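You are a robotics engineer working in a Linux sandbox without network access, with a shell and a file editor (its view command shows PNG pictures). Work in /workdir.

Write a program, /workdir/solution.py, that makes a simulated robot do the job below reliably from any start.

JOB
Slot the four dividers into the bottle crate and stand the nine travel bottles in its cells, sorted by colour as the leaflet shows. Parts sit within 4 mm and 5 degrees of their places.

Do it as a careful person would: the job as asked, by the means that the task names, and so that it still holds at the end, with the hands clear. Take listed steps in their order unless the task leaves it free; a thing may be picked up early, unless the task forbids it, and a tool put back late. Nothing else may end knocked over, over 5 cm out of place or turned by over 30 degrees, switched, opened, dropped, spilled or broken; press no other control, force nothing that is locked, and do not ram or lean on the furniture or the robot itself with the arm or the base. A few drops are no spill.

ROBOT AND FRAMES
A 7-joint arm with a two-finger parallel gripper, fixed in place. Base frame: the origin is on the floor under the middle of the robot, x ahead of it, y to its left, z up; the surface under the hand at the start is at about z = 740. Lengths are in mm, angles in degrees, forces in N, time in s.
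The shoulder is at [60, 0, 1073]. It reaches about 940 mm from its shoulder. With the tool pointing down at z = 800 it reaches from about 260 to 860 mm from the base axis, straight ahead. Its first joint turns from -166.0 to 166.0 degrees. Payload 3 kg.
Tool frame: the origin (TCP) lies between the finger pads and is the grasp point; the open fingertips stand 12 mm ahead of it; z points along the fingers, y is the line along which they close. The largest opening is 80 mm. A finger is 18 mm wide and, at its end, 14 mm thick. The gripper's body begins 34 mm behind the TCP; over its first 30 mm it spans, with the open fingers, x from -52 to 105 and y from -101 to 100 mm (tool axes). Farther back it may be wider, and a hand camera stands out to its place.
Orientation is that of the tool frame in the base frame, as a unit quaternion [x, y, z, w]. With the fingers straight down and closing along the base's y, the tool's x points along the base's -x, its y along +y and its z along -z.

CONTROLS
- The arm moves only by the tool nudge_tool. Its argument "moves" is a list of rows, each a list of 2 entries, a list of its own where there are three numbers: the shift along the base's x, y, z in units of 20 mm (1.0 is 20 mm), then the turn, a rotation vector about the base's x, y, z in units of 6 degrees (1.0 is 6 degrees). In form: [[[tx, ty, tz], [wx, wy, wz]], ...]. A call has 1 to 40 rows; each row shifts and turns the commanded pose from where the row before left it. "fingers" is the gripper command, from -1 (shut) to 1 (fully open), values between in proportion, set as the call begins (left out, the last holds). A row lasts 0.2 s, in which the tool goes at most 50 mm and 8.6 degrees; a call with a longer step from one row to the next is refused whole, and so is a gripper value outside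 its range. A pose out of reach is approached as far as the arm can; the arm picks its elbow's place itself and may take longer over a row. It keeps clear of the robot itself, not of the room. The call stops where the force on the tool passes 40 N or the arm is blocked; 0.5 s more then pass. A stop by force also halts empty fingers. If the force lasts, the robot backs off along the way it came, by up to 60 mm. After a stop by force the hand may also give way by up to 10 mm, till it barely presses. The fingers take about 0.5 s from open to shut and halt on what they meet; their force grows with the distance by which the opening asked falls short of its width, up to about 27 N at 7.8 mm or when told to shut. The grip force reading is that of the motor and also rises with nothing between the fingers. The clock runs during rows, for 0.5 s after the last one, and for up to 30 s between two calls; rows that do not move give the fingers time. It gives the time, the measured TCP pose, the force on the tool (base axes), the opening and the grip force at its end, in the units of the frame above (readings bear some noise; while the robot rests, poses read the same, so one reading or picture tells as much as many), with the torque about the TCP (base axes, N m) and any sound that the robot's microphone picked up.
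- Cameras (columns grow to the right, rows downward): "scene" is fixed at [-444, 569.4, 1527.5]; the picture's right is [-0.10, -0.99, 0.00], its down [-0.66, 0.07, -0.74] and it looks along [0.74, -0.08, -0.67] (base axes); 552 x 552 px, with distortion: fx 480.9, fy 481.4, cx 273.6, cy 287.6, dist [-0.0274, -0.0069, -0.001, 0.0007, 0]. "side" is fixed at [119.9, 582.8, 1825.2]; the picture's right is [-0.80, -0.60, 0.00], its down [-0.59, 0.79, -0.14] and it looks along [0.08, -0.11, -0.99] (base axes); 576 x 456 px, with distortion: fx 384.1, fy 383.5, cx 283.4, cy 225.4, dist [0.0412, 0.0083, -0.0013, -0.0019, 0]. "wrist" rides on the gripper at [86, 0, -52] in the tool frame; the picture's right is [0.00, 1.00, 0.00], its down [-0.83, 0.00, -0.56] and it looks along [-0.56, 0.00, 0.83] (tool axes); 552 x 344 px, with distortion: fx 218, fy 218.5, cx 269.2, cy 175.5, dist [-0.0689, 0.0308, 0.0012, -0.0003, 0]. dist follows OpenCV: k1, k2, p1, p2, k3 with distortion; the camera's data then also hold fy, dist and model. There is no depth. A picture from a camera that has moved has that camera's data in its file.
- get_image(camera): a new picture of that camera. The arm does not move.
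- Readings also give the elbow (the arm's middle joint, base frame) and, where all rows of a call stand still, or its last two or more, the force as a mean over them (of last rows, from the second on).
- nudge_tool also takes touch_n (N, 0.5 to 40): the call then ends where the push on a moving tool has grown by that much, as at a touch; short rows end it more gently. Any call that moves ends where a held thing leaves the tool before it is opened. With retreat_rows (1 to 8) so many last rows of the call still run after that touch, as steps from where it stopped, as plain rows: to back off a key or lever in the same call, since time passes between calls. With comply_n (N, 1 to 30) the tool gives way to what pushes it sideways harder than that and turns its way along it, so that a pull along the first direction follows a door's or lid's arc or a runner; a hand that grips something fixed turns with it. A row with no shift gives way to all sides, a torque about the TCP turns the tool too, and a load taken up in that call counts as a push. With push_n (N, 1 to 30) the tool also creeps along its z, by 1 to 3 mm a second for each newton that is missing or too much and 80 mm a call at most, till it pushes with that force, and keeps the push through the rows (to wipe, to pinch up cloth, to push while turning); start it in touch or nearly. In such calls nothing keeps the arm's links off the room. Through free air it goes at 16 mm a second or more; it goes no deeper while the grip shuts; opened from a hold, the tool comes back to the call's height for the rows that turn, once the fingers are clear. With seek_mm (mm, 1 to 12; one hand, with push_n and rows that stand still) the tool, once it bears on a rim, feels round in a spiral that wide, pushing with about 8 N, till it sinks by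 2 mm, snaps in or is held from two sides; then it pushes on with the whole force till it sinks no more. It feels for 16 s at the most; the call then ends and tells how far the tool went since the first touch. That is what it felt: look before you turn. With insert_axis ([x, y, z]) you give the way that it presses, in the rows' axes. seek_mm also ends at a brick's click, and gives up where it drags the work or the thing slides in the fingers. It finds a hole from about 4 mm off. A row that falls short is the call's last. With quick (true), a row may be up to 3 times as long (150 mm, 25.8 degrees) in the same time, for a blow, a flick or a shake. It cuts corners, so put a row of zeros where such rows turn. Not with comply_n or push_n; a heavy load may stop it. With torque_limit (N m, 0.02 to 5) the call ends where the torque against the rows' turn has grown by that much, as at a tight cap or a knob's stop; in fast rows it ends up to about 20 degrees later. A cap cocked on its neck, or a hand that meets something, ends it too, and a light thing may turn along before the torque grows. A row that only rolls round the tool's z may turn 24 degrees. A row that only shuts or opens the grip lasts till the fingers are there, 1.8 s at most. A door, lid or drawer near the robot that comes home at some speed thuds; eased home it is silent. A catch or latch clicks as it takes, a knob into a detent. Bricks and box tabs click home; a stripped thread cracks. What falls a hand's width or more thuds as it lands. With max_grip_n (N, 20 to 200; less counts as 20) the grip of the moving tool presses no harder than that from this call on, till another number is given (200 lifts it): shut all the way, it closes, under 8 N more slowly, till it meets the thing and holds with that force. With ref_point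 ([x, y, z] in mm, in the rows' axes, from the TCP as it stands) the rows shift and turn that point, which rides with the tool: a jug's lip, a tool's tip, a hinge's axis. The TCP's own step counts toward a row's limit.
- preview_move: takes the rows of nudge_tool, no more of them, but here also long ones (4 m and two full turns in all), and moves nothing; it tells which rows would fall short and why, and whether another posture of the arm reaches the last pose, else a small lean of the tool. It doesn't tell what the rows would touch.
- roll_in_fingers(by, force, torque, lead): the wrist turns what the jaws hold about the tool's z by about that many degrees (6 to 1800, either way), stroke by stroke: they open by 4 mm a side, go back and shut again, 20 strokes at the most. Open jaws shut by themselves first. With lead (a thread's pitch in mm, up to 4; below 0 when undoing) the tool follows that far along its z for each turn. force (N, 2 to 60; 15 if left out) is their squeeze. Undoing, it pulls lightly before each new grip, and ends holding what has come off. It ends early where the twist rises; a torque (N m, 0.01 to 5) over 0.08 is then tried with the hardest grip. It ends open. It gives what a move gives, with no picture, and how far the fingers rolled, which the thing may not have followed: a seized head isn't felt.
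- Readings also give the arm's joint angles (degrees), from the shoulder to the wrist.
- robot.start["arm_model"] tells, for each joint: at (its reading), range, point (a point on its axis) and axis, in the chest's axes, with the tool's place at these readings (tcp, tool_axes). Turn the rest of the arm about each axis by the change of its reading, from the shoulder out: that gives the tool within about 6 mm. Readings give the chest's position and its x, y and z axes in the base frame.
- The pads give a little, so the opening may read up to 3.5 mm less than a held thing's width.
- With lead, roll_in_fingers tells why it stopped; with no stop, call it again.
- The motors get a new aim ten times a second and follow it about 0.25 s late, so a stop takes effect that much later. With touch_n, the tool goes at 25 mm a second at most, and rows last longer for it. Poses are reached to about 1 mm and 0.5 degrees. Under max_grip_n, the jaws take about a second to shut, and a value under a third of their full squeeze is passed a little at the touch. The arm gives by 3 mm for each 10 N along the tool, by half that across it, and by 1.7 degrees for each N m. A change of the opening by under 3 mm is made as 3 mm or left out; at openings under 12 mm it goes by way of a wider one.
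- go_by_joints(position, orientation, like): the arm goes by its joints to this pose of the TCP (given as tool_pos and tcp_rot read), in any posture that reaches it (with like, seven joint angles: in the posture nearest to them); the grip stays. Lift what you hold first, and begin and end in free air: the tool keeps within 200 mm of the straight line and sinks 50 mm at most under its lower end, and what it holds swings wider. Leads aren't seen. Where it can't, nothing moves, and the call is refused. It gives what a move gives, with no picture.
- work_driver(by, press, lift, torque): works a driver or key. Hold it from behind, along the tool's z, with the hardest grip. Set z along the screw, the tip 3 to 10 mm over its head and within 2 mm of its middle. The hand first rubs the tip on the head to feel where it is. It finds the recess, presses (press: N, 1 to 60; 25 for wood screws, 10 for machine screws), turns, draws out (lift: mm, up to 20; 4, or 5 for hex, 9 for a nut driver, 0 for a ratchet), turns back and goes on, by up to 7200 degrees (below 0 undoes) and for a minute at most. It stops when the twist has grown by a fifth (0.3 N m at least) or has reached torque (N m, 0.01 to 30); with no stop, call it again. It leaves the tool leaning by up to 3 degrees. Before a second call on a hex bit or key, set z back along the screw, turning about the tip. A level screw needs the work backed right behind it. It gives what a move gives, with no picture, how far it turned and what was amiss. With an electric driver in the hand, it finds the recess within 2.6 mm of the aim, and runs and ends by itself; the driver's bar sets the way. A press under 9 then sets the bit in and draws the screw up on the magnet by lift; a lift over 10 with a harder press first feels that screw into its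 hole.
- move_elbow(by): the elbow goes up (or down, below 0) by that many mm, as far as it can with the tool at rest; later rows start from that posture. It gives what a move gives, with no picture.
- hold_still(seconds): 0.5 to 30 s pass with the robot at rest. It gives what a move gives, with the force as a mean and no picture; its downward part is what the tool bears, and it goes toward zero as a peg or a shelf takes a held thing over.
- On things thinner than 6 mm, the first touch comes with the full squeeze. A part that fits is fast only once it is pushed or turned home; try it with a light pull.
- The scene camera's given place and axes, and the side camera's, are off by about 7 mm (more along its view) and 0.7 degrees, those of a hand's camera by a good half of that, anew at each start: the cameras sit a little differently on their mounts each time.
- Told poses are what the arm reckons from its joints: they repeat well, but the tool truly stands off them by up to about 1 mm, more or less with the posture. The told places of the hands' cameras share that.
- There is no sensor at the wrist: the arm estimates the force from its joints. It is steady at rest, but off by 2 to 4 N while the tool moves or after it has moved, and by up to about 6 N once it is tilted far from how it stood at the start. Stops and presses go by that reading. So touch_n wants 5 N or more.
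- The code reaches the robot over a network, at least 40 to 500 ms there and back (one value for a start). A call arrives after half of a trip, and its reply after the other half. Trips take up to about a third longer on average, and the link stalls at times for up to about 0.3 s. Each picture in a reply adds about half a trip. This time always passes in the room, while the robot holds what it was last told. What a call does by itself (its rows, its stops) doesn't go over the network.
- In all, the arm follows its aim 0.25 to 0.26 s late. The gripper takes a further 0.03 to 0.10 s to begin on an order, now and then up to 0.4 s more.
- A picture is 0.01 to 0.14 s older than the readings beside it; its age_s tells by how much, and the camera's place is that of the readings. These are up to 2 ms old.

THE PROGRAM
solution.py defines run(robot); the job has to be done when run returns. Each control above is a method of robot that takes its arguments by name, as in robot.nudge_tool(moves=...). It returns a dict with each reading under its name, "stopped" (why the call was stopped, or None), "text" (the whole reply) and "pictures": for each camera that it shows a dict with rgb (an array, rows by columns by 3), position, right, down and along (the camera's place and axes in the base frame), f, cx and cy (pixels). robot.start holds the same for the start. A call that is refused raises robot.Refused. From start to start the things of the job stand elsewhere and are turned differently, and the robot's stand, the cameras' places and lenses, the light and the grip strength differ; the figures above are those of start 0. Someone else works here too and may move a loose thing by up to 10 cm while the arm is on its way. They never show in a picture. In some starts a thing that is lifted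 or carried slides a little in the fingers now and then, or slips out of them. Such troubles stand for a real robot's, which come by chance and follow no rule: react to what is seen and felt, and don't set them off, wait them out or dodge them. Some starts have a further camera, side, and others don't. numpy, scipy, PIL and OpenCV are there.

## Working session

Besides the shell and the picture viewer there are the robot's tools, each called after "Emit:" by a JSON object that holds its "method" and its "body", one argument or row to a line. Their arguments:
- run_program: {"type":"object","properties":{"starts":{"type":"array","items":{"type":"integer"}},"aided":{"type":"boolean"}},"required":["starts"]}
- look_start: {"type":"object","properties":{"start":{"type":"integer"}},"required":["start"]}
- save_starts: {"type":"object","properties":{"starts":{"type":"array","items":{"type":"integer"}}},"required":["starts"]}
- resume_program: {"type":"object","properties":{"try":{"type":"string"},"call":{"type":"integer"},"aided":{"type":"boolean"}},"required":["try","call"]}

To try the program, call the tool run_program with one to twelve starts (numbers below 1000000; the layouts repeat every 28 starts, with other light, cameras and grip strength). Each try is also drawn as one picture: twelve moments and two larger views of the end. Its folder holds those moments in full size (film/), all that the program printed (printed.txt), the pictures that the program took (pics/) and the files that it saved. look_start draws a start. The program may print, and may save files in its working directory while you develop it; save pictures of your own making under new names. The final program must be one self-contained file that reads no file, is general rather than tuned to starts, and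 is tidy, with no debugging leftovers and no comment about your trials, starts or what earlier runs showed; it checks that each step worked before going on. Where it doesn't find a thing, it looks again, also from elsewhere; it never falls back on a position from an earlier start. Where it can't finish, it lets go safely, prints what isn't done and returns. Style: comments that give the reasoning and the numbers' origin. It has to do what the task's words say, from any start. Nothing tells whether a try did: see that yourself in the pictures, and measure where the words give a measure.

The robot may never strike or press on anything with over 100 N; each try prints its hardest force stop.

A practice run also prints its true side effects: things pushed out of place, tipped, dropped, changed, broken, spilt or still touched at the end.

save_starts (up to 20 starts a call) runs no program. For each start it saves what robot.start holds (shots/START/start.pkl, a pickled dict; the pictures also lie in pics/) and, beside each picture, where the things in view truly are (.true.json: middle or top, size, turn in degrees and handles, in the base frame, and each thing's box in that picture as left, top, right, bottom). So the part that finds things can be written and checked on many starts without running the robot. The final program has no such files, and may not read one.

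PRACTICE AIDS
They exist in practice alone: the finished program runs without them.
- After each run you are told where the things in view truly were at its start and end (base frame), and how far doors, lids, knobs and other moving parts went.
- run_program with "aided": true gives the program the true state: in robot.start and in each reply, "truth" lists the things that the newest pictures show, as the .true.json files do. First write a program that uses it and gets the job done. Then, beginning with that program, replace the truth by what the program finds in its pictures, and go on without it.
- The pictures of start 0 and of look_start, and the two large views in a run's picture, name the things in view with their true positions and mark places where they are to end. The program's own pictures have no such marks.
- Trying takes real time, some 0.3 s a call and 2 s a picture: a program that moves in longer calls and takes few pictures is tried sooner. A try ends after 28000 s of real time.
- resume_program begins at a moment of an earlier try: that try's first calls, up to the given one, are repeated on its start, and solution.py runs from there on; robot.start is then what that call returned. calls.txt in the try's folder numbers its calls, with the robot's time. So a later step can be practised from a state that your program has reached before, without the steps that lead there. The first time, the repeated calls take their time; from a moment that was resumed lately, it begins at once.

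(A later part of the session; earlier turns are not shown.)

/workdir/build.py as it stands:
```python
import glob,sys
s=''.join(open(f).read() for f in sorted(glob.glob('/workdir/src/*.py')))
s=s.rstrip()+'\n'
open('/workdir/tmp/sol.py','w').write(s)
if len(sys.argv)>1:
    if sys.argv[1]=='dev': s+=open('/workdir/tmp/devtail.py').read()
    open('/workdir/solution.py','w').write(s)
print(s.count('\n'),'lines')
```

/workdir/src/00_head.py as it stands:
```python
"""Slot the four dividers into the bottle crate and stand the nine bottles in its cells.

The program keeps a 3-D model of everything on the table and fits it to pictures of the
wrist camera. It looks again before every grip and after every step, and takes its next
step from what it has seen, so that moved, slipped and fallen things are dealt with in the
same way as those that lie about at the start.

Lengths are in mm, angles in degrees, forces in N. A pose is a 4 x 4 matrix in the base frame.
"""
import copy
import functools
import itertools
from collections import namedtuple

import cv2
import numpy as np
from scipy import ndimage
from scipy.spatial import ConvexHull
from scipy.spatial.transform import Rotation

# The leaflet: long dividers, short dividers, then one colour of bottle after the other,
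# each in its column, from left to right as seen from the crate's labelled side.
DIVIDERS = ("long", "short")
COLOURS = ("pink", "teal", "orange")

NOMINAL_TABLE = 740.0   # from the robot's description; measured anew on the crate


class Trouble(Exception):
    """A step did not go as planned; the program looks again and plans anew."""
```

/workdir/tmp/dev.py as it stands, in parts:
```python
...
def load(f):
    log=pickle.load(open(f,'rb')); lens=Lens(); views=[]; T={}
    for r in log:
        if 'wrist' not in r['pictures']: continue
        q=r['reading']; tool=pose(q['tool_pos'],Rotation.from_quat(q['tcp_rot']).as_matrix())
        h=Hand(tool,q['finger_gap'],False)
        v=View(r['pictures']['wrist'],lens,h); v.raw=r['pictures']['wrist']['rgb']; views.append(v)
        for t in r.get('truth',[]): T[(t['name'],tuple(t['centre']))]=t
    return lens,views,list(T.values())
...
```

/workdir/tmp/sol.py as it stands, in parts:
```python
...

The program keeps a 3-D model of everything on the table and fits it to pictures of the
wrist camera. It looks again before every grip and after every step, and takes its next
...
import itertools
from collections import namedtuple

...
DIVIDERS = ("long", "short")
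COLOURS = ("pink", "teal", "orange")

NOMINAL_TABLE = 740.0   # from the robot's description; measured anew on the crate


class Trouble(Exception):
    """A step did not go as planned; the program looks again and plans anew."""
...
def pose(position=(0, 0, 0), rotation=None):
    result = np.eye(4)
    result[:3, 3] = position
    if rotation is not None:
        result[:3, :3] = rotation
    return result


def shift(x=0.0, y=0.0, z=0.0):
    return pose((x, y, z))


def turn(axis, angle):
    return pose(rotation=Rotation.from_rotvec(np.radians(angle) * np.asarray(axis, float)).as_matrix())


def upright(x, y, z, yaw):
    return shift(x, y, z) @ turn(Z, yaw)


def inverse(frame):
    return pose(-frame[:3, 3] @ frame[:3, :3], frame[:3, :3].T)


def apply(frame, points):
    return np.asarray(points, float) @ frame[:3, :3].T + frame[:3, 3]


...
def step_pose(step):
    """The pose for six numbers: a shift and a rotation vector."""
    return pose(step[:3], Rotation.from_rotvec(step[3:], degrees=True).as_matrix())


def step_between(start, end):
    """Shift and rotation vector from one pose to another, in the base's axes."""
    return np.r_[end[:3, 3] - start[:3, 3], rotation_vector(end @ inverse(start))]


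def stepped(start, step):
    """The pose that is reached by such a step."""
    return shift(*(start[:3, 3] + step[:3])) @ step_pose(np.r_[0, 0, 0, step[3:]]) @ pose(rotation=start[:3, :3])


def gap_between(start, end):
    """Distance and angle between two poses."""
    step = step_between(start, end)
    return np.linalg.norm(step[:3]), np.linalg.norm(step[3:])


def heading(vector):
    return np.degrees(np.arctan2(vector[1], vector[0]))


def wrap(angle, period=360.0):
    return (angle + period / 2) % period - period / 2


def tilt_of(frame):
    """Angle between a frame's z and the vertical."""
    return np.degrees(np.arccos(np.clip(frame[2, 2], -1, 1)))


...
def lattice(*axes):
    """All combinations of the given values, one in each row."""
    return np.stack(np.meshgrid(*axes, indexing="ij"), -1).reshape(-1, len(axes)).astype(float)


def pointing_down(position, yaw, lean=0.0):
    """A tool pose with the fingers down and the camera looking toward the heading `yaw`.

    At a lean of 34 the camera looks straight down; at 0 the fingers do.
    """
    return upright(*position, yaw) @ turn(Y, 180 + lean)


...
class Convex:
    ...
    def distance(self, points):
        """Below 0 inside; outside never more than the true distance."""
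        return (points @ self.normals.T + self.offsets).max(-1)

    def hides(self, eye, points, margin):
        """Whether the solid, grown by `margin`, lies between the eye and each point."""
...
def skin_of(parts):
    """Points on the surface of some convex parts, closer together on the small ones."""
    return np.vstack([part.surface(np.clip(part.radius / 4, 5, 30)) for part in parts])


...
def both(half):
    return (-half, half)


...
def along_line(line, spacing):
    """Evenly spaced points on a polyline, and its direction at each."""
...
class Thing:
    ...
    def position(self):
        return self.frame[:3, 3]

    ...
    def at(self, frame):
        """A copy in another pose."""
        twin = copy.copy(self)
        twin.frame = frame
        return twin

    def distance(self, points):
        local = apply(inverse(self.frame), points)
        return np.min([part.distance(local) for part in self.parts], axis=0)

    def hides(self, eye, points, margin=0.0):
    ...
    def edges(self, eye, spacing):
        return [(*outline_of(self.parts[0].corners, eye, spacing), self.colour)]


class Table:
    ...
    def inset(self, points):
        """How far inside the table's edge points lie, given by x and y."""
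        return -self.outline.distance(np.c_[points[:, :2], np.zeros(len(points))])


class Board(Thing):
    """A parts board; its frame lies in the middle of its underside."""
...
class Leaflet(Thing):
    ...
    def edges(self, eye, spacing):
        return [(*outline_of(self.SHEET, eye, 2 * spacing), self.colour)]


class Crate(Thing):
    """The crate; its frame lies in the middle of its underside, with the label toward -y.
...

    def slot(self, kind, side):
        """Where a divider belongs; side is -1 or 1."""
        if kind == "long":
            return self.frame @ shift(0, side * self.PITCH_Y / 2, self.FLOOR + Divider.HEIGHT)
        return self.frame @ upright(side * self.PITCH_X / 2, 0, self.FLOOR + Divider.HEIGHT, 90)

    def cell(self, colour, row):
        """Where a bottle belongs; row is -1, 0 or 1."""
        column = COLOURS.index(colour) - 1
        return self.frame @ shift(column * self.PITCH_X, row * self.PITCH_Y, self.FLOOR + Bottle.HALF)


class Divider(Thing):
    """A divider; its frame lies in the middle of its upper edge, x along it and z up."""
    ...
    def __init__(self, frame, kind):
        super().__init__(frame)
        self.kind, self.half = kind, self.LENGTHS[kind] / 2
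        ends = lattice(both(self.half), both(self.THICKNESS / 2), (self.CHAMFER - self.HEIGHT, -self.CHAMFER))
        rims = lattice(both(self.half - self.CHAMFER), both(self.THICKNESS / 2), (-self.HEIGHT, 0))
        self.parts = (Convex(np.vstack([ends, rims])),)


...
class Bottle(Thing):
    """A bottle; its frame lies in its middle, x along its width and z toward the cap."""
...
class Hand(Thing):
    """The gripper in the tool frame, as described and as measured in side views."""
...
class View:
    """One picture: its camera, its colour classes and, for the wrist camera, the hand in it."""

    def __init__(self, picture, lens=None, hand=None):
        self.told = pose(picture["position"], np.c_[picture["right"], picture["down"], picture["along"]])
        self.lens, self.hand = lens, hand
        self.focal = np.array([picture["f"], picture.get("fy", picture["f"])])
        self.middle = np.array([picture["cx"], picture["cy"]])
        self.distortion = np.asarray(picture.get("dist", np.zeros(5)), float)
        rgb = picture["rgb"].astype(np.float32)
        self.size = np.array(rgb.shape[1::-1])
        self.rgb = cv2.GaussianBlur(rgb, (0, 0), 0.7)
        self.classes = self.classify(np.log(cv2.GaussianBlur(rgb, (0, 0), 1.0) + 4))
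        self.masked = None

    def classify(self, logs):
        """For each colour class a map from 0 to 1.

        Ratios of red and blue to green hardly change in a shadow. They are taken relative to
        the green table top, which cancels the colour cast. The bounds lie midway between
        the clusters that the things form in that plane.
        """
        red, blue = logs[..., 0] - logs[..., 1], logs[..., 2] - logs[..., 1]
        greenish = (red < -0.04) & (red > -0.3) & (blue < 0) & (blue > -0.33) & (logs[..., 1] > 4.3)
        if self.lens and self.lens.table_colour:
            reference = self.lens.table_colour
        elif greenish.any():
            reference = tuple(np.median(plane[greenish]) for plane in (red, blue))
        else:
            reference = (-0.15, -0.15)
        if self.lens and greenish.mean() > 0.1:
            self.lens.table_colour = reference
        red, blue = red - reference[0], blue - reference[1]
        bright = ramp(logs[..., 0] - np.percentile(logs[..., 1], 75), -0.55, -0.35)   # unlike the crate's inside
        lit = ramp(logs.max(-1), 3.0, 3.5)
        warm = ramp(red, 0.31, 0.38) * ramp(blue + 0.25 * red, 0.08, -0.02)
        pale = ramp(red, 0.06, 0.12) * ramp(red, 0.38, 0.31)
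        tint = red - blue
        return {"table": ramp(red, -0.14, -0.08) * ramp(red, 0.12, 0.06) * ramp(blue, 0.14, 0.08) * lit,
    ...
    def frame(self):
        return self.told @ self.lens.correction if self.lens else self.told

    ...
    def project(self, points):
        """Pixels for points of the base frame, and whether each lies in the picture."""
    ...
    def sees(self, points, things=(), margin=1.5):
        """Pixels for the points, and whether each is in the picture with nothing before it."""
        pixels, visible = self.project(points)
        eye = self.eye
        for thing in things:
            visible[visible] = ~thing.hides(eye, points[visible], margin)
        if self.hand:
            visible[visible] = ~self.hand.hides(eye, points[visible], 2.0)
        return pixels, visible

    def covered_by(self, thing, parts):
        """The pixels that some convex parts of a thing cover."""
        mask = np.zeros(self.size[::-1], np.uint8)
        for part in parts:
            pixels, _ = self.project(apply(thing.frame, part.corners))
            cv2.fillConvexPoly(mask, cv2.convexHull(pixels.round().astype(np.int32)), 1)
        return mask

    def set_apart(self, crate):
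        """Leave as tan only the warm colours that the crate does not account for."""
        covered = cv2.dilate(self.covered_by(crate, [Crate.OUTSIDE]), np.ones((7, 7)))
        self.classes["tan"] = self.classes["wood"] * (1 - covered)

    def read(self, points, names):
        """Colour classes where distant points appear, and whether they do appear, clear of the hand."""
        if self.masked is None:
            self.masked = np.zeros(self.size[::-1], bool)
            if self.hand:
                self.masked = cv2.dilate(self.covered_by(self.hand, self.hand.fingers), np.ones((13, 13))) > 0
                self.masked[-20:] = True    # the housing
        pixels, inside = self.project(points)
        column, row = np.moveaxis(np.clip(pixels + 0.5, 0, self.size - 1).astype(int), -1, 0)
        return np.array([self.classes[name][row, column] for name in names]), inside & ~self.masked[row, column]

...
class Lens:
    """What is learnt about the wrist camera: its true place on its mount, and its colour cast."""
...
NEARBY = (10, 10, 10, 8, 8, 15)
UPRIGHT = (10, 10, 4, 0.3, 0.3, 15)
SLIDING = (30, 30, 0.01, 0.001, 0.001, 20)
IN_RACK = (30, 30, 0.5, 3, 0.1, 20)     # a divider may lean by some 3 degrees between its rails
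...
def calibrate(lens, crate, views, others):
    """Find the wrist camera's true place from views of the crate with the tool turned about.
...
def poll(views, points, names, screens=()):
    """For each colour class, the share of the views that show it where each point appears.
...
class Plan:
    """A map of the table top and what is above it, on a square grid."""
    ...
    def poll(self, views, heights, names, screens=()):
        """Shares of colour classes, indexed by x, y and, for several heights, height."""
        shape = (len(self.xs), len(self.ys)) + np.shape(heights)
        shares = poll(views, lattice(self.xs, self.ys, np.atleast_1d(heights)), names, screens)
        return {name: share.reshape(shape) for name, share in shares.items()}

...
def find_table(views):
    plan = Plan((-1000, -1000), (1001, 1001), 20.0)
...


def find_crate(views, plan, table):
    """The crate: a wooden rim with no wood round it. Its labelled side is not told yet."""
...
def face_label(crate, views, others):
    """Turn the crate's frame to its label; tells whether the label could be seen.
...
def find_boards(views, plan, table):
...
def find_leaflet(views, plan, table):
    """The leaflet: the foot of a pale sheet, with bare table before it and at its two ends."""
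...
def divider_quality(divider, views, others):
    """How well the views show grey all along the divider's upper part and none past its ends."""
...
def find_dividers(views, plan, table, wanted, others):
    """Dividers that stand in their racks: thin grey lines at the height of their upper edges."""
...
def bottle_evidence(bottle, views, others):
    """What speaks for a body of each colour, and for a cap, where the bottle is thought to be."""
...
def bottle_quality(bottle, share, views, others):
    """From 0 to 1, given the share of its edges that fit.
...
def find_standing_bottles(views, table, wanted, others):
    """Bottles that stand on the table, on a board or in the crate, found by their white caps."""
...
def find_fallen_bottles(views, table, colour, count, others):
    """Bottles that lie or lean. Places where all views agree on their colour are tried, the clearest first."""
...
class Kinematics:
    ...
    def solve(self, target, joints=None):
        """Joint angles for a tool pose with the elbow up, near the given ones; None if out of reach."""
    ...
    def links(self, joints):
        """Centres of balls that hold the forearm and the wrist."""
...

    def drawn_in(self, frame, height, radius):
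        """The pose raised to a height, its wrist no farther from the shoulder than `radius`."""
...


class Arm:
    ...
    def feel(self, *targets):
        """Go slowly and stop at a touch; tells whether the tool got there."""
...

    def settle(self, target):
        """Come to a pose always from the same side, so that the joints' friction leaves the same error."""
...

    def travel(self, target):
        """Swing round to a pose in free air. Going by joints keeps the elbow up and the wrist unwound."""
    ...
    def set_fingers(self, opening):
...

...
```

```bash
cd /workdir && python3 - <<'E'
p='src/20_shapes.py'; s=open(p).read()
s=s.replace("np.clip(part.radius / 4, 5, 30)","np.clip(part.radius / 7, 4, 25)")
s=s.replace('''        self.kind, self.half = kind, self.LENGTHS[kind] / 2
''','''        self.kind, self.half = kind, self.LENGTHS[kind] / 2
        self.name = kind + " divider"
''')
s=s.replace('''        super().__init__(frame)
        self.colour = colour
''','''        super().__init__(frame)
        self.kind = self.colour = colour
        self.name = f"{colour} bottle"
''')
s=s.replace('''    def slot(self, kind, side):
        """Where a divider belongs; side is -1 or 1."""
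        if kind == "long":
            return self.frame @ shift(0, side * self.PITCH_Y / 2, self.FLOOR + Divider.HEIGHT)
        return self.frame @ upright(side * self.PITCH_X / 2, 0, self.FLOOR + Divider.HEIGHT, 90)

    def cell(self, colour, row):
        """Where a bottle belongs; row is -1, 0 or 1."""
        column = COLOURS.index(colour) - 1
        return self.frame @ shift(column * self.PITCH_X, row * self.PITCH_Y, self.FLOOR + Bottle.HALF)
''','''    def place(self, kind, index):
        """The pose in which a part belongs; see PLACES."""
        if kind == "long":
            return self.frame @ shift(0, index * self.PITCH_Y / 2, self.FLOOR + Divider.HEIGHT)
        if kind == "short":
            return self.frame @ upright(index * self.PITCH_X / 2, 0, self.FLOOR + Divider.HEIGHT, 90)
        column = COLOURS.index(kind) - 1
        return self.frame @ shift(column * self.PITCH_X, index * self.PITCH_Y, self.FLOOR + Bottle.HALF)
''')
open(p,'w').write(s)

p='src/00_head.py'; s=open(p).read()
s=s.replace('''COLOURS = ("pink", "teal", "orange")
''','''COLOURS = ("pink", "teal", "orange")
# The places in the order of filling. A finger does not fit between two bottles, so a column's
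# middle cell comes last: until then it has room for a finger.
PLACES = [(kind, side) for kind in DIVIDERS for side in (1, -1)] + [(kind, row) for kind in COLOURS for row in (1, -1, 0)]
''')
open(p,'w').write(s)

p='src/30_view.py'; s=open(p).read()
s=s.replace('''    """One picture: its camera, its colour classes and, for the wrist camera, the hand in it."""

    def __init__(self, picture, lens=None, hand=None):''','''    """A picture of the wrist camera, with its colour classes; `riders` are the hand and what it holds."""

    def __init__(self, picture, lens, riders):''')
s=s.replace("self.lens, self.hand = lens, hand","self.lens, self.riders = lens, riders")
s=s.replace("if self.lens and self.lens.table_colour:","if self.lens.table_colour:").replace("if self.lens and greenish.mean()","if greenish.mean()")
s=s.replace("return self.told @ self.lens.correction if self.lens else self.told","return self.told @ self.lens.correction")
s=s.replace('''        if self.hand:
            visible[visible] = ~self.hand.hides(eye, points[visible], 2.0)
''','''        for rider in self.riders:
            visible[visible] = ~rider.hides(eye, points[visible], 2.0)
''')
s=s.replace('''            self.masked = np.zeros(self.size[::-1], bool)
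            if self.hand:
                self.masked = cv2.dilate(self.covered_by(self.hand, self.hand.fingers), np.ones((13, 13))) > 0
                self.masked[-20:] = True    # the housing
''','''            covered = sum(self.covered_by(rider, rider.parts) for rider in self.riders)
            self.masked = cv2.dilate(covered, np.ones((13, 13))) > 0
''')
s=s.replace('''            pixels, _ = self.project(apply(thing.frame, part.corners))
''','''            pixels, _ = self.project(apply(thing.frame, skin_of((part,))))
''')
open(p,'w').write(s)
p='tmp/dev.py'; s=open(p).read()
s=s.replace("View(r['pictures']['wrist'],lens,h)","View(r['pictures']['wrist'],lens,[h])"); open(p,'w').write(s)
E
cat > src/60_plan.py <<'E'
# ---------------------------------------------------------------------------- planning a move

CARRY = 320.0        # the TCP's height over the table on the way: a held bottle then clears standing ones by 50 mm
FAR = 760.0          # how far from the shoulder the wrist can be at that height
BACK_OFF = 60.0      # the fingers come and go along their own axis for this far
STEEPEST = 52.0      # a tool that leans more brings the arm's wrist down to the table

# The tool's pose in a part's frame as the fingers close (`frame`) and once they hold it (`held`).
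Grip = namedtuple("Grip", "cost frame held width")
# A pose for a part, and how little it is liked. `place` names it if it is one of PLACES.
Goal = namedtuple("Goal", "cost frame place")
Move = namedtuple("Move", "part grip opening goal")


@functools.lru_cache(maxsize=None)
def divider_grips(kind):
    """Grips on the upper edge, best where the camera just sees the near end, 79 mm from the TCP.

    The others serve where a divider stands at the end of the arm's reach: off its middle, with
    the tool leaning along it or even a little across it.
    """
    half = Divider.LENGTHS[kind] / 2
    grips = []
    for side, along, lean, skew in itertools.product((0, 180), (0, 25, -25, 45, -45, 65, -65), (0, 10, -10, 20, -20),
                                                     (0, 3, -3, 6, -6, 9, -9, 12, -12)):
        x = max(0.0, half - 79) + along
        if abs(x) < half - 15:
            spot = turn(Z, side) @ shift(x=-x, z=-8)
            grips.append(Grip(abs(along) / 15 + abs(lean) / 5 + abs(skew), spot @ turn(X, skew) @ turn(Y, 180 + lean),
                              spot @ turn(Y, 180 + lean), Divider.THICKNESS))
    return grips


@functools.lru_cache(maxsize=None)
def bottle_grips():
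    """Grips across either side, from over the cap to square on, in which the housing clears the bottle."""
    bottle, grips = Bottle(np.eye(4), None), []
    leans = (0, 15, -15, 30, -30, 45, -45, 60, -60, 75, -75, 90, -90, 110, -110, 130, -130)
    for roll, lean, depth, back in itertools.product((0, 90, 180, 270), leans, (7, 12, 22, 45, 66), (0, 5)):
        width = Bottle.WIDTH if roll % 180 else Bottle.THICKNESS
        frame = shift(z=Bottle.HALF - depth) @ turn(Z, roll) @ turn(Y, 180 + lean) @ shift(z=-back)
        # The pads should lie fully on the bottle, and its weight should not twist it in them.
        cost = (depth < 12) + back / 10 + abs(np.sin(np.radians(lean))) * (Bottle.HALF - depth) / 50 + (roll % 180 > 0) / 4
        if Hand(frame, width + 8).distance(bottle.skin).min() > 3:
            grips.append(Grip(cost, frame, frame, width))
    return grips


def tool_lean(frame):
    return 180 - tilt_of(frame)


class Room:
    """What the hand, the arm and a held part have to keep clear of."""

    AMPLE = 25.0

    def __init__(self, model, table, things):
        self.model, self.table, self.things = model, table, things
        self.skins = [thing.skin for thing in things]
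        self.boxes = np.array([(skin.min(0) - self.AMPLE, skin.max(0) + self.AMPLE) for skin in self.skins])
        self.is_ground = np.array([isinstance(thing, Board) for thing in things] + [True])

    def gaps(self, body):
        """The body's distance from each thing, up to AMPLE, and last from the table."""
        points = body.skin
        low, high = points.min(0), points.max(0)
        gaps = np.r_[np.full(len(self.things), self.AMPLE), low[2] - self.table.height]
        for index in np.flatnonzero(np.all((self.boxes[:, 0] < high) & (self.boxes[:, 1] > low), axis=1)):
            skin, (start, end) = self.skins[index], self.boxes[index]
            own = points[np.all((points > start) & (points < end), axis=1)]
            other = skin[np.all((skin > low - self.AMPLE) & (skin < high + self.AMPLE), axis=1)]
            gaps[index] = min(self.things[index].distance(own).min(initial=self.AMPLE),
                              body.distance(other).min(initial=self.AMPLE))
        return gaps

    def clears(self, body, path, least):
        """Whether the body keeps the given distances all along straight lines through the poses."""
        for start, end in zip(path, path[1:]):
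            step = step_between(start, end)
            for share in np.linspace(0, 1, int(np.linalg.norm(step[:3]) / 20) + 2):
                if np.any(self.gaps(body.at(stepped(start, share * step))) < least):
                    return False
        return True

    def over(self, frame, radius=FAR):
        return self.model.drawn_in(frame, self.table.height + CARRY, radius)

    def empty_way(self, tool):
        """The way out from a grip with open fingers; the way in is the same."""
        clear = tool @ shift(z=-BACK_OFF)
        return [tool, clear, self.over(clear)]

    def laden_way(self, tool):
        """The way up with a part, straight up for more than a divider's height; the way down is the same."""
        return [tool, shift(z=90) @ tool, self.over(tool)]

    def reaches(self, way):
        """Whether the arm can come down the way with room for its links."""
        joints = None
        for frame in reversed(way):
            joints = self.model.solve(frame, joints)
            if joints is None:
                return False
            balls = self.model.links(joints)
            gaps = [thing.distance(balls).min() for thing in self.things] + [balls[:, 2].min() - self.table.height]
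            if min(gaps) < self.model.LINK_RADIUS:
                return False
        return True

    def admits(self, part, tool, opening, margin):
        """Whether the part can be taken from its pose, or left in it, by the tool in that pose."""
        least = np.where(self.is_ground, 2.0, margin)
        hand = Hand(tool, opening)
        empty, laden = self.empty_way(tool), self.laden_way(tool)
        if np.any(self.gaps(hand) < least) or not (self.reaches(empty) and self.reaches(laden)):
            return False
        # A part may touch things where it rests; it only must not come closer to them.
        carried = [frame @ inverse(tool) @ part.frame for frame in laden]
        return (self.clears(hand, empty, least) and self.clears(hand, laden, least)
                and self.clears(part, carried, np.minimum(least, self.gaps(part) - 1.5)))

    def free_spots(self, count):
        """Spots on the bare table with room round them and in easy reach, as (cost, x, y, azimuth)."""
        spots = lattice(*(np.arange(low, high, 20.0) for low, high in zip(self.table.low, self.table.high)))
        room = self.table.inset(spots)
        for thing, skin in zip(self.things, self.skins):
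            outline = cv2.convexHull(skin[:, :2].astype(np.float32))
            extra = 20 * isinstance(thing, Board)    # a board is no hindrance to the hand
            gap = np.array([-cv2.pointPolygonTest(outline, tuple(spot), True) for spot in spots])
            room = np.minimum(room, np.where(gap > 35, gap + extra, gap))
        out = spots - self.model.shoulder[:2]
        costs = np.where(room > 45, np.abs(np.linalg.norm(out, axis=1) - 540) / 100 - np.minimum(room, 130) / 30, np.inf)
        chosen = []
        while len(chosen) < count and np.isfinite(costs.min()):
            best = costs.argmin()
            chosen.append((costs[best], *spots[best], heading(out[best])))
            costs[np.linalg.norm(spots - spots[best], axis=1) < 55] = np.inf
        return chosen

    def standing_goals(self):
        height = self.table.height + Bottle.HALF + 1.5
        return [Goal(cost, upright(x, y, height, azimuth + yaw), None)
                for cost, x, y, azimuth in self.free_spots(10) for yaw in range(0, 360, 45)]

    def lying_goals(self):
        """Poses on a side or an edge, best with the cap toward the robot, where a leaning tool can take it."""
        goals = []
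        for (cost, x, y, azimuth), yaw, roll in itertools.product(self.free_spots(10), range(-120, 121, 30), range(0, 360, 90)):
            height = self.table.height + (Bottle.THICKNESS if roll % 180 else Bottle.WIDTH) / 2 + 1.5
            frame = upright(x, y, height, azimuth + yaw) @ turn(Y, -90) @ turn(Z, roll)
            bottle = Bottle(frame, None)
            if self.table.inset(apply(frame, lattice([0], [0], both(Bottle.HALF)))).min() > 25 and self.gaps(bottle)[:-1].min() > 6:
                goals.append(Goal(cost + abs(yaw) / 90, frame, None))
        return goals

    def opening_for(self, part, grip):
        """How wide the fingers can come down round the part, with what cost; None if they cannot."""
        tool = part.frame @ grip.frame
        for cost, (spare, margin) in enumerate(((18, 7), (9, 2.5))):
            if self.admits(part, tool, grip.width + spare, margin):
                return cost, grip.width + spare
        return None

    def can_leave(self, part, held, width, goal):
        """Whether a part that is held in this way can be left at the goal."""
        tool = goal.frame @ held
        return tool_lean(tool) < STEEPEST and self.admits(part.at(goal.frame), tool, width + RELEASE, 2.5)

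    def plan(self, part, grips, goals, then=None):
        """The best move of the part to one of the goals, and its cost; None if there is none.

        `then`, if given, tells for a goal whether the job can go on from there.
        """
        grips = [grip for grip in grips if tool_lean(part.frame @ grip.frame) < STEEPEST]
        if not grips or not goals:
            return None
        first = np.array([tool_lean(part.frame @ grip.frame) for grip in grips])
        last = np.degrees(np.arccos(np.clip(-np.array([grip.held[:3, 2] for grip in grips])
                                            @ np.array([goal.frame[2, :3] for goal in goals]).T, -1, 1)))
        costs = np.add.outer([grip.cost for grip in grips] + (first / 40) ** 2, [goal.cost for goal in goals]) + (last / 40) ** 2
        costs[last >= STEEPEST] = np.inf
        openings, approved = {}, set()
        for _ in range(len(grips) + 400):
            i, j = np.unravel_index(costs.argmin(), costs.shape)
            if not np.isfinite(costs[i, j]):
                break
            if i not in openings:
                extra, openings[i] = self.opening_for(part, grips[i]) or (np.inf, None)
                costs[i] += extra
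            elif not self.can_leave(part, grips[i].held, grips[i].width, goals[j]):
                costs[i, j] = np.inf
            elif then and j not in approved and not then(goals[j]):
                costs[:, j] = np.inf
            else:
                return costs[i, j], Move(part, grips[i], openings[i], goals[j])
        return None


E
sed -i 's/^STEEPEST = 52.0 .*/&\nRELEASE = 6.0        # by this much the fingers open wider than a part to let it go/' src/60_plan.py
python3 - <<'E'
p='/workdir/src/60_plan.py'; s=open(p).read()
s=s.replace("openings, approved = {}, set()","openings = {}").replace("elif then and j not in approved and not then(goals[j]):","elif then and not then(goals[j]):")
open(p,'w').write(s)
E
cat > src/70_world.py <<'E'
# ---------------------------------------------------------------------------- keeping track of things

class World:
    """Where everything is, as last seen."""

    def __init__(self):
        self.lens = Lens()
        self.table = self.crate = self.leaflet = None
        self.boards = []
        self.loose = []      # parts that are not in their places, but for the one in the hand
        self.placed = {}     # parts by their entries in PLACES
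        self.held = None

    def things(self, *but):
        everything = [self.crate, self.leaflet, *self.boards, *self.loose, *self.placed.values()]
        return [thing for thing in everything if thing and thing not in but]

    def screens(self, *but):
        """The things that can hide others."""
        return [thing for thing in self.things(*but) if not isinstance(thing, Board)]

    def missing(self):
        """How many parts of each kind are not accounted for."""
        counts = Counter(kind for kind, _ in PLACES)
        counts.subtract(part.kind for part in [*self.loose, *self.placed.values(), self.held] if part)
        return counts

    def put_crate(self, frame):
        """What is in the crate goes with it."""
        for part in self.placed.values():
            part.frame = frame @ inverse(self.crate.frame) @ part.frame
        self.crate.frame = frame

    def follow_crate(self, views, reaches=(8, 5, 3, 2, 2)):
        """Refit the crate; tells whether it is still about where it was."""
        crate = self.crate.at(self.crate.frame)
        screens = self.screens(self.crate) + [self.held] * bool(self.held and len(views) == 1)
        if fit(crate, views, screens, (10, 10, 0.01, 0.001, 0.001, 5), reaches) < 0.5:
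            return False
        self.put_crate(crate.frame)
        return True

    def find_fixtures(self, views):
        """The table, the crate, the boards and the leaflet; tells whether the first two were found."""
        self.table = self.table or find_table(views)
        if not self.table:
            return False
        low, high, height = self.table.low - 40, self.table.high + 40, self.table.height
        if not (self.crate and self.follow_crate(views)):
            crate = find_crate(views, Plan(low, high, 4.0), height)
            if not crate or fit(crate, views, (), SLIDING if self.crate else (30, 30, 5, 0.001, 0.001, 20)) < 0.25:
                return False
            if self.crate:
                facing = crate.frame[:3, 0] @ self.crate.frame[:3, 0] > 0
                self.put_crate(crate.frame @ turn(Z, 0 if facing else 180))
                self.follow_crate(views)
            else:
                self.crate = crate
        self.boards = find_boards(views, Plan(low, high, 6.0), height) or self.boards
        self.leaflet = find_leaflet(views, Plan(low, high, 6.0), height) or self.leaflet
        for thing in self.boards + [self.leaflet] * bool(self.leaflet):
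            fit(thing, views, [self.crate], SLIDING)
        return True

    def freedom_of(self, part):
        """How a part's pose may differ from what was known of it, as it rests."""
        if isinstance(part, Divider):
            return IN_RACK if self.rests_low(part) else NEARBY
        return UPRIGHT if tilt_of(part.frame) < 3 else NEARBY

    def rests_low(self, divider):
        return abs(divider.position[2] - self.table.height - Board.HEIGHT - Divider.HEIGHT) < 3

    def confirm(self, part, views):
        """Refit a loose part in several views; tells whether it is there."""
        screens = self.screens(part)
        share = fit(part, views, screens, self.freedom_of(part), (6, 4, 3, 2))
        if isinstance(part, Divider):
            return share * divider_quality(part, views, screens) > 0.12
        return bottle_quality(part, share, views, screens) > 0.35

    def find_parts(self, views):
        """Drop the loose parts that are no longer where they were, and search for all that are missing."""
        for view in views:
            view.set_apart(self.crate)
        self.loose = [part for part in self.loose if self.confirm(part, views)]
        if any(self.missing()[kind] for kind in COLOURS):
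            self.loose += find_standing_bottles(views, self.table, self.missing(), self.screens())
        if any(self.missing()[kind] for kind in DIVIDERS):
            plan = Plan(self.table.low - 40, self.table.high + 40, 3.0)
            self.loose += find_dividers(views, plan, self.table.height, self.missing(), self.screens())
        for colour in COLOURS:
            if self.missing()[colour]:
                self.loose += find_fallen_bottles(views, self.table, colour, self.missing()[colour], self.screens())

    def watch(self, view):
        """Raise Trouble if the picture shows bare ground where a bottle or the crate should be."""
        view.set_apart(self.crate)
        for bottle in self.loose:
            if isinstance(bottle, Bottle):
                seen = bottle_evidence(bottle, [view], self.screens())
                if seen["cap"] < -0.1 and seen[bottle.colour] < 0.05 or seen[bottle.colour] < -0.3:
                    raise Trouble(f"a {bottle.name} is no longer where it was")
        rim = along_line(lattice(both(Crate.HALF_X - 5), both(Crate.HALF_Y - 5), [Crate.HEIGHT])[[0, 1, 3, 2, 0]], 10)[0]
        shares = poll([view], apply(self.crate.frame, rim), ["table", "wood"], self.screens(self.crate))
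        if shares["table"].sum() > max(4, 0.4 * shares["wood"].sum()):
            raise Trouble("the crate is no longer where it was")

    def sits_in(self, part, place):
        """Whether a part is in that place, as nearly as the job asks: 4 mm and 5 degrees, and a little for the eye."""
        off = inverse(self.crate.place(*place)) @ part.frame
        turned = abs(wrap(heading(off[:3, 0]), 180))
        return np.linalg.norm(off[:2, 3]) < 6 and abs(off[2, 3]) < 4 and tilt_of(off) < 7 and turned < 12


E
sed -i 's/^from collections import namedtuple/from collections import Counter, namedtuple/' src/00_head.py
cat > src/80_job.py <<'E'
# ---------------------------------------------------------------------------- the job

class Job:
    """Looks, plans one move, makes it and checks it, till all places are filled."""

    RINGS = ((350, 15), (520, 22), (680, 15))    # for a survey: the TCP's distance from the shoulder, and its lean
    SWEEP, WIDEST = 22.0, 100.0                  # degrees between its pictures, and from straight ahead at most

    def __init__(self, robot):
        self.robot, self.arm, self.world = robot, Arm(robot), World()
        self.grip = None            # on the held part, with `held` as last seen
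        self.way_out = []           # poses through which the hand gets back to carrying height
        self.failures = Counter()   # by part and grip, so that another grip is tried next
        self.azimuths = None
        self.calibrated = self.oriented = False

    # ------------------------------------------------------------------------ looking

    def look(self, masked=True):
        """A picture; unless `masked`, the held part is not hidden from the fits."""
        picture = self.robot.get_image(camera="wrist")["pictures"]["wrist"]
        riders = [Hand(self.arm.tool, self.arm.opening, whole=False)]
        if self.world.held:
            self.world.held.frame = self.arm.tool @ inverse(self.grip.held)
            riders += [self.world.held.at(self.world.held.frame)] * masked
        return View(picture, self.world.lens, riders)

    def room(self, *but):
        return Room(self.arm.model, self.world.table, self.world.things(*but))

    def free_radius(self):
        """How far out the hand can swing round. Only the leaflet is high enough to be in a held part's way."""
        if not (self.world.held and self.world.leaflet):
            return FAR
        skin = self.world.leaflet.skin
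        high = skin[skin[:, 2] > self.world.table.height + CARRY - 2 * Bottle.HALF - 30]
        return np.clip(np.linalg.norm(high[:, :2] - self.arm.model.shoulder[:2], axis=1).min() - 110, 350, FAR)

    def rise(self):
        """Get back to carrying height the way the hand came."""
        way, self.way_out = self.way_out, []
        height = (self.world.table.height if self.world.table else NOMINAL_TABLE) + CARRY
        last = way[-1] if way else self.arm.aim
        way.append(self.arm.model.drawn_in(last, max(height, last[2, 3]), self.free_radius()))
        if max(gap_between(self.arm.aim, way[-1])) > 2:
            self.arm.move(*way)

    def go_over(self, frame):
        """Go to a pose at carrying height."""
        self.rise()
        gate = self.arm.model.drawn_in(frame, frame[2, 3], self.free_radius())
        self.arm.travel(gate)
        if gap_between(gate, frame)[0] > 1:
            self.arm.move(frame)

    def ring_point(self, azimuth, radius, height):
        out = radius * np.array([np.cos(np.radians(azimuth)), np.sin(np.radians(azimuth))])
        return np.r_[self.arm.model.shoulder[:2] + out, height]

    def look_from(self, azimuth, radius, lean):
        self.go_over(pointing_down(self.ring_point(azimuth, radius, NOMINAL_TABLE + CARRY + 10), azimuth, lean))
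        return self.look()

    def sweep(self):
        """Pictures along the first ring, to either side for as long as the table goes on."""
        start = heading(self.arm.tool[:3, 3] - self.arm.model.shoulder)
        views = {start: self.look_from(start, *self.RINGS[0])}
        for step in (-self.SWEEP, self.SWEEP):
            azimuth = start
            while abs(azimuth + step) < self.WIDEST:
                beyond = np.array([self.ring_point(azimuth + 1.2 * step, r, NOMINAL_TABLE) for r in range(300, 900, 20)])
                if poll([views[azimuth]], beyond, ["table"])["table"].sum() < 2:
                    break
                azimuth += step
                views[azimuth] = self.look_from(azimuth, *self.RINGS[0])
        self.azimuths = sorted(views)
        return list(views.values())

    def look_round(self, offset):
        """Pictures of the whole table from rings round the robot, turned by an offset."""
        views = [] if self.azimuths else self.sweep()
        for radius, lean in self.RINGS[bool(views):]:
            radius = min(radius, self.free_radius()) + offset
            here = heading(self.arm.tool[:3, 3] - self.arm.model.shoulder)
            backward = abs(self.azimuths[0] - here) > abs(self.azimuths[-1] - here)
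            for azimuth in self.azimuths[::-1 if backward else 1]:
                views.append(self.look_from(azimuth + offset / 4, radius, lean))
        return views

    def look_at(self, point, yaw, lean, height):
        """A picture with the point a little above its middle, clear of the fingers; None if the hand cannot get there."""
        frame = pointing_down((0, 0, height), yaw, lean)
        eye, ray = apply(frame, (86, 0, -52)), frame[:3, :3] @ (-0.42, 0, 0.91)
        frame = shift(*(point - eye - ray * (point[2] - eye[2]) / ray[2])) @ frame
        room = self.room()
        way = [frame, room.over(frame)]
        if not (room.reaches(way) and room.clears(Hand(frame, 80), way, 15)):
            return None
        self.go_over(way[-1])
        self.way_out = way[1:]
        self.arm.move(frame)
        return self.look()

    def look_at_crate(self, angles, height):
        """Pictures of the crate, for pairs of the tool's yaw from the crate's side and its lean."""
        crate = self.world.crate
        outward = heading(crate.position - self.arm.model.shoulder)
        front = outward + wrap(heading(crate.frame[:3, 1]) - outward, 180)
        top = apply(crate.frame, (0, 0, Crate.HEIGHT))
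        views = [self.look_at(top, front + yaw, lean, crate.position[2] + height) for yaw, lean in angles]
        return [view for view in views if view]

    def survey(self):
        """Find everything anew; what is not found is looked for from other places as well."""
        world, views = self.world, []
        if not world.held:
            self.rise()
            self.arm.set_fingers(80)
        for offset in (0, -45, 40):
            views += self.look_round(offset)
            if not world.find_fixtures(views):
                continue
            if not self.calibrated:
                close = self.look_at_crate(((-60, 0), (0, 25), (90, 0), (90, 25), (0, 0)), 210)
                self.calibrated = len(close) > 2 and calibrate(world.lens, world.crate, close, ()) > 0.6
                world.table.height = world.crate.position[2]
                views += close
                world.find_fixtures(views)
            world.find_parts(views)
            self.oriented = self.oriented or face_label(world.crate, views, world.screens(world.crate))
            if self.calibrated and self.oriented and not +world.missing():
                return
        if not (world.crate and self.calibrated and self.oriented):
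            raise Trouble("the crate or its label was not found")

    def look_at_held(self):
        """Measure how the part lies in the fingers. The pads fix it sideways; along them it can slide and turn."""
        view, part = self.look(masked=False), self.world.held
        before = part.frame
        if isinstance(part, Divider):
            freedom = (4, 0.8, 3, 0.1, 2, 0.3)
        else:
            freedom = (6, 1, 10, 0.5, 8, 3) if self.grip.width == Bottle.THICKNESS else (1, 6, 10, 8, 0.5, 6)
        fit(part, [view], (), freedom, (24, 14, 8, 5, 3, 3))
        self.grip = self.grip._replace(held=inverse(part.frame) @ self.arm.tool)
        view.riders.append(part.at(part.frame))
        return view

    # ------------------------------------------------------------------------ choosing

    def place_goals(self, place):
        """A part may go in either way round. Where fingers have no room beside a bottle, it is let go a little higher."""
        drops = (0.5,) if place[0] in DIVIDERS else (1.5, 7, 11, 15, 19, 23, 28)
        frame = self.world.crate.place(*place)
        return [Goal(drop / 3, shift(z=drop) @ frame @ turn(Z, yaw), place) for drop in drops for yaw in (0, 180)]

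    def grips_on(self, part):
        grips = divider_grips(part.kind) if isinstance(part, Divider) else bottle_grips()
        return [grip._replace(cost=grip.cost + 4 * self.failures[part, grip.frame.tobytes()]) for grip in grips]

    def plan_aside(self, bottle, room):
        """Stand a bottle on a free spot or, if the tool cannot lean that far for it, lay it down better."""
        standing = room.standing_goals()
        found = room.plan(bottle, self.grips_on(bottle), standing)
        return found or room.plan(bottle, self.grips_on(bottle), room.lying_goals(),
                                  then=lambda goal: room.plan(bottle.at(goal.frame), bottle_grips(), standing))

    def plan_toward(self, part, place, room):
        """The best move that takes the part to its place or is a step on the way there."""
        found = None
        if place and (isinstance(part, Divider) or part.stands):
            found = room.plan(part, self.grips_on(part), self.place_goals(place))
        if not found and isinstance(part, Bottle):
            found = self.plan_aside(part, room)
            found = found and (found[0] + 100, found[1])
        return found

    def choose(self, place):
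        """The next move toward filling the place. Bottles that touch the crate or are in the way go first."""
        world = self.world
        bottles = [part for part in world.loose if isinstance(part, Bottle)]
        for bottle in bottles:
            if Crate.OUTSIDE.distance(apply(inverse(world.crate.frame), bottle.skin) * [1, 1, 0]).clip(0).mean() < 25 \
                    or world.crate.distance(bottle.skin).min() < 3 and not bottle.stands:
                found = self.plan_toward(bottle, place if bottle.kind == place[0] else None, self.room(bottle))
                if found:
                    return found[1]
        parts = [part for part in world.loose if part.kind == place[0]]
        for group in ([part for part in parts if tilt_of(part.frame) < 8], [part for part in parts if tilt_of(part.frame) >= 8]):
            plans = [found for found in (self.plan_toward(part, place, self.room(part)) for part in group) if found]
            if plans:
                return min(plans, key=lambda found: found[0])[1]
        for part in parts:
            for bottle in sorted(bottles, key=lambda bottle: np.linalg.norm(bottle.position - part.position)):
                found = bottle is not part and self.plan_aside(bottle, self.room(bottle))
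                if found:
                    return found[1]
        raise Trouble(f"no way was found to fetch a part for the {place[0]} place")

    # ------------------------------------------------------------------------ handling

    def refit(self, part, views):
        share = fit(part, views, self.world.screens(part), self.world.freedom_of(part), (12, 8, 5, 3, 2))
        if share < 0.3:
            raise Trouble(f"the {part.name} is no longer where it was")

    def pick(self, move):
        world, arm, part, grip = self.world, self.arm, move.part, move.grip
        room, views = self.room(part), []
        self.failures[part, grip.frame.tobytes()] += 1
        self.go_over(room.empty_way(part.frame @ grip.frame)[-1])
        arm.set_fingers(move.opening)
        for stage in (1, 0):
            views.append(self.look())
            world.watch(views[-1])
            self.refit(part, views)
            way = room.empty_way(part.frame @ grip.frame)
            if not room.admits(part, way[0], move.opening, 0.5):
                raise Trouble(f"the {part.name} lies otherwise than it seemed")
            self.way_out = way[stage + 1:]
            if not arm.feel(way[stage + 1], way[stage]):
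                raise Trouble(f"the hand met something on its way to the {part.name}")
        arm.grip()
        if not grip.width - 7 < arm.opening < grip.width + 4 or not arm.holding:
            arm.set_fingers(move.opening)
            raise Trouble(f"the fingers missed the {part.name}")
        world.loose.remove(part)
        world.held, self.grip = part, grip
        self.way_out = room.laden_way(arm.aim)[1:]
        arm.move(shift(z=25) @ arm.aim, pace=0.1)
        self.failures[part, grip.frame.tobytes()] -= 1

    def aim_held(self, frame):
        """The pose to command so that the held part comes to a frame, allowing for the arm's present error."""
        return frame @ self.grip.held @ inverse(self.arm.tool) @ self.arm.aim

    def look_before_placing(self, goal):
        """Measure the held part and the crate in one picture, so that the camera's errors cancel."""
        view = self.look_at_held()
        self.world.watch(view)
        if goal.place and not self.world.follow_crate([view]):
            raise Trouble("the crate is no longer where it was")

    def slot_in(self, goal):
        """Lower the held divider into its grooves, which leave it 0.7 mm to either side."""
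        arm, divider = self.arm, self.world.held
        # A long divider first meets the crate's rim, a short one the long ones' upper edges.
        entry = Crate.HEIGHT - Crate.FLOOR if divider.kind == "long" else Divider.HEIGHT
        in_crate = inverse(self.world.crate.frame) @ goal.frame

        def lifted(height):
            return shift(z=height) @ self.world.crate.frame @ in_crate

        if not arm.feel(lifted(entry + 25) @ self.grip.held):
            raise Trouble("the divider met something over the crate")
        for search in SEARCH:
            for _ in range(4):
                arm.settle(self.aim_held(lifted(entry + 5) @ step_pose(np.array(search))))
                self.look_before_placing(goal)
                off = inverse(lifted(entry + 5) @ step_pose(np.array(search))) @ divider.frame
                if abs(off[0, 3]) < 0.5 and abs(off[1, 3]) + divider.half * abs(off[1, 0]) < 0.4:
                    break
            if arm.feel(self.aim_held(lifted(0.5) @ step_pose(np.array(search)))):
                return
            arm.move(shift(z=entry + 10 - (arm.tool @ inverse(self.grip.held))[2, 3] + lifted(0)[2, 3]) @ arm.aim, pace=0.3)
            self.look_before_placing(goal)
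        raise Trouble("the divider did not go into its grooves")

    def put(self, goal):
        """Take the held part to the goal, let it go and see that it is there."""
        world, arm, part = self.world, self.arm, self.world.held
        self.go_over(self.room().over(goal.frame @ self.grip.held))
        self.look_before_placing(goal)
        room = self.room()
        goals = self.place_goals(goal.place) if goal.place else [goal]
        goals = [goal for goal in goals if gap_between(goal.frame, part.frame)[1] < 60]
        goal = next((goal for goal in goals if room.can_leave(part, self.grip.held, self.grip.width, goal)), None)
        if not goal:
            raise Trouble(f"the {part.name} has shifted in the fingers")
        way = room.laden_way(goal.frame @ self.grip.held)
        arm.move(way[-1])
        self.way_out = way[1:]
        if isinstance(part, Divider):
            self.slot_in(goal)
        elif not arm.feel(*way[1::-1]) and arm.tool[2, 3] > way[0][2, 3] + 4:
            raise Trouble(f"the {part.name} met something on its way down")
        part.frame = arm.tool @ inverse(self.grip.held)
        arm.set_fingers(self.grip.width + RELEASE)
        world.held = None
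        world.loose.append(part)
        self.way_out = room.empty_way(arm.aim)[1:]
        arm.move(self.way_out.pop(0), pace=0.3)
        self.check(part, goal)

    def check(self, part, goal):
        """See that a part has stayed where it was let go."""
        world = self.world
        part.frame = goal.frame
        if goal.place:
            part.frame = shift(z=world.crate.place(*goal.place)[2, 3] - part.position[2]) @ part.frame
        self.arm.set_fingers(60)
        views = [self.look()]
        self.rise()
        views.append(self.look())
        share = fit(part, views, world.screens(part), (5, 5, 5, 2, 2, 5), (10, 6, 4, 3, 2))
        if share < 0.3:
            raise Trouble(f"the {part.name} has not stayed where it was put")
        if goal.place:
            if not world.sits_in(part, goal.place):
                raise Trouble(f"the {part.name} does not sit in its place")
            world.loose.remove(part)
            world.placed[goal.place] = part

    def goal_for_held(self, place):
        """Where the held part can go, as it now lies in the fingers: its place, or else a free spot."""
        part, room = self.world.held, self.room()
        goals = self.place_goals(place) if place and place[0] == part.kind else []
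        if isinstance(part, Bottle):
            goals += sorted(room.standing_goals(), key=lambda goal: goal.cost)
            goals += sorted(room.lying_goals(), key=lambda goal: goal.cost)
        for goal in goals:
            if room.can_leave(part, self.grip.held, self.grip.width, goal):
                return goal
        raise Trouble(f"there is nowhere to put the {part.name}")

    def undone(self):
        return [place for place in PLACES if place not in self.world.placed]

    def work(self):
        troubles, sure = 0, False
        while self.undone() and troubles < 12:
            try:
                if not sure:
                    self.survey()
                    sure = True
                place = self.undone()[0]
                if self.world.held:
                    self.put(self.goal_for_held(place))
                else:
                    move = self.choose(place)
                    self.pick(move)
                    self.put(move.goal)
            except (Trouble, self.robot.Refused) as trouble:
                print(f"Looking again: {trouble}.")
                troubles, sure = troubles + 1, False
                if not self.arm.holding:
                    self.world.held = None


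SEARCH = [(0, 0, 0, 0, 0, 0), (0, 0.8, 0, 0, 0, 0), (0, -0.8, 0, 0, 0, 0), (1.2, 0, 0, 0, 0, 0), (-1.2, 0, 0, 0, 0, 0)]


def run(robot):
    job = Job(robot)
    job.work()
    job.rise()
    if job.undone():
        print("Not done:", ", ".join(kind for kind, _ in job.undone()))
E
cat > tmp/devtail.py <<'E'


import sys; sys.path.insert(0,'/workdir/tmp')
import harness; harness.install(globals())
E
cat > tmp/harness.py <<'E'
"""dev instrumentation: logs to trace.txt, saves views"""
import time,pickle,traceback,numpy as np,cv2,os
np.set_printoptions(precision=2,suppress=True,linewidth=200)
def install(G):
    Job,Arm,World=G['Job'],G['Arm'],G['World']; S=dict(t0=time.time(),truth=[],n=0,t=0,job=None,views=[],call=0)
    out=open('trace.txt','w')
    def log(*a): print('%4d %4d c%d'%(time.time()-S['t0'],S['t'],S['call']),*a,file=out,flush=True)
    G['log']=log
    def err(th):
        D=isinstance(th,G['Divider']); name='crate' if isinstance(th,G['Crate']) else getattr(th,'kind',None)
        c=G['apply'](th.frame,(0,0,-35 if D else 27 if name=='crate' else 0))
        T=[t for t in S['truth'] if name and name in t['name']]
        s='%s@%s tilt%.1f'%(name,c.round(1),G['tilt_of'](th.frame))
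        if T:
            t=min(T,key=lambda t:np.linalg.norm(c-t['centre']))
            s+=' err%s yaw%.1f ttilt%s'%(((c-t['centre'])@th.frame[:3,:3]).round(1),G['wrap'](G['heading'](th.frame[:3,0])-t['yaw'],180),t['tilt'])
        return s
    class R:
        def __init__(s,r): s.r=r; s.start=r.start; s.Refused=r.Refused
        def __getattr__(s,k):
            f=getattr(s.r,k)
            def g(**kw):
                S['call']+=1; x=f(**kw); S['t']=x.get('t',S['t'])
                if k=='get_image': S['truth']=x.get('truth',[]); S['pic']=x['pictures']['wrist']
                elif x.get('stopped') or any('reach' in kk or 'sound' in kk for kk in x): log('   !',k,x.get('stopped'),[ (kk,x[kk]) for kk in x if 'reach' in kk or 'sound' in kk],x['tool_pos'],x['wrist_force'],x['ft_torque'],x['finger_gap'])
                return x
            return g
    def wrapm(cls,name,before=None,after=None):
        f=getattr(cls,name)
        def g(self,*a,**k):
            if before: before(self,*a,**k)
            r=f(self,*a,**k)
            if after: after(self,r,*a,**k)
            return r
        setattr(cls,name,g)
    def after_look(j,v,*a,**k):
        v.raw=S['pic']['rgb']; v.n=S['n']; S['n']+=1; S['last']=v
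        pickle.dump(dict(pic=S['pic'],tool=j.arm.tool,opening=j.arm.opening,truth=S['truth'],lens=j.world.lens.__dict__,
             things=[(type(t).__name__,getattr(t,'kind',None),t.frame) for t in j.world.things()],
             held=j.world.held and (type(j.world.held).__name__,j.world.held.kind,j.world.held.frame)),open('v%03d.pkl'%v.n,'wb'))
    wrapm(Job,'look',after=after_look)
    wrapm(Job,'survey',lambda j:log('survey from v%d'%S['n']),lambda j,r:log('surveyed to v%d'%S['n'],dict(+j.world.missing()),np.round(j.azimuths),'table %.1f'%j.world.table.height,'boards',len(j.world.boards),bool(j.world.leaflet),[(p.kind,round(G['tilt_of'](p.frame))) for p in j.world.loose if G['tilt_of'](p.frame)>5]))
    def pm(j,m,place):
        t=m.part.frame@m.grip.frame; u=m.goal.frame@m.grip.held
        log('MOVE',place,m.part.kind,m.part.position.round(),'tilt %d'%G['tilt_of'](m.part.frame),'grip',m.grip.frame[:3,3].round(),'w',m.grip.width,'open',m.opening,'lean %d/%d'%(G['tool_lean'](t),G['tool_lean'](u)),'->',m.goal.place,m.goal.frame[:3,3].round(),'tilt %d'%G['tilt_of'](m.goal.frame))
    wrapm(Job,'choose',after=pm)
    f0=G['fit']
    def fit(th,views,*a,**k):
        b=th.frame; r=f0(th,views,*a,**k)
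        if len(views)<=3 and hasattr(views[-1],'n'):
            d=G['inverse'](b)@th.frame
            log('   fit v%d'%views[-1].n,'%.2f'%r,'d',np.r_[d[:3,3],G['rotation_vector'](d)].round(1),err(th))
        return r
    G['fit']=fit
    wrapm(Arm,'grip',after=lambda a,r:log('   grip',a.opening,a.force))
    wrapm(Arm,'set_fingers',after=lambda a,r,o:None)
    run0=G['run']; pr=print
    def myprint(*a): log('PRINT',*a); pr(*a)
    G['print']=myprint
    def run(robot):
        try: run0(R(robot))
        except BaseException: log(traceback.format_exc()); raise
        log('END')
    G['run']=run
E
python3 build.py dev && python3 -c "
import sys; sys.path.insert(0,'tmp')
from sol import *
import time; t=time.time(); print(len(bottle_grips()),len(divider_grips('long')),len(Hand(np.eye(4),30).skin),len(Bottle(np.eye(4),'pink').skin),time.time()-t)"
```

```text
1744 lines
406 540 4398 214 0.19083189964294434
```

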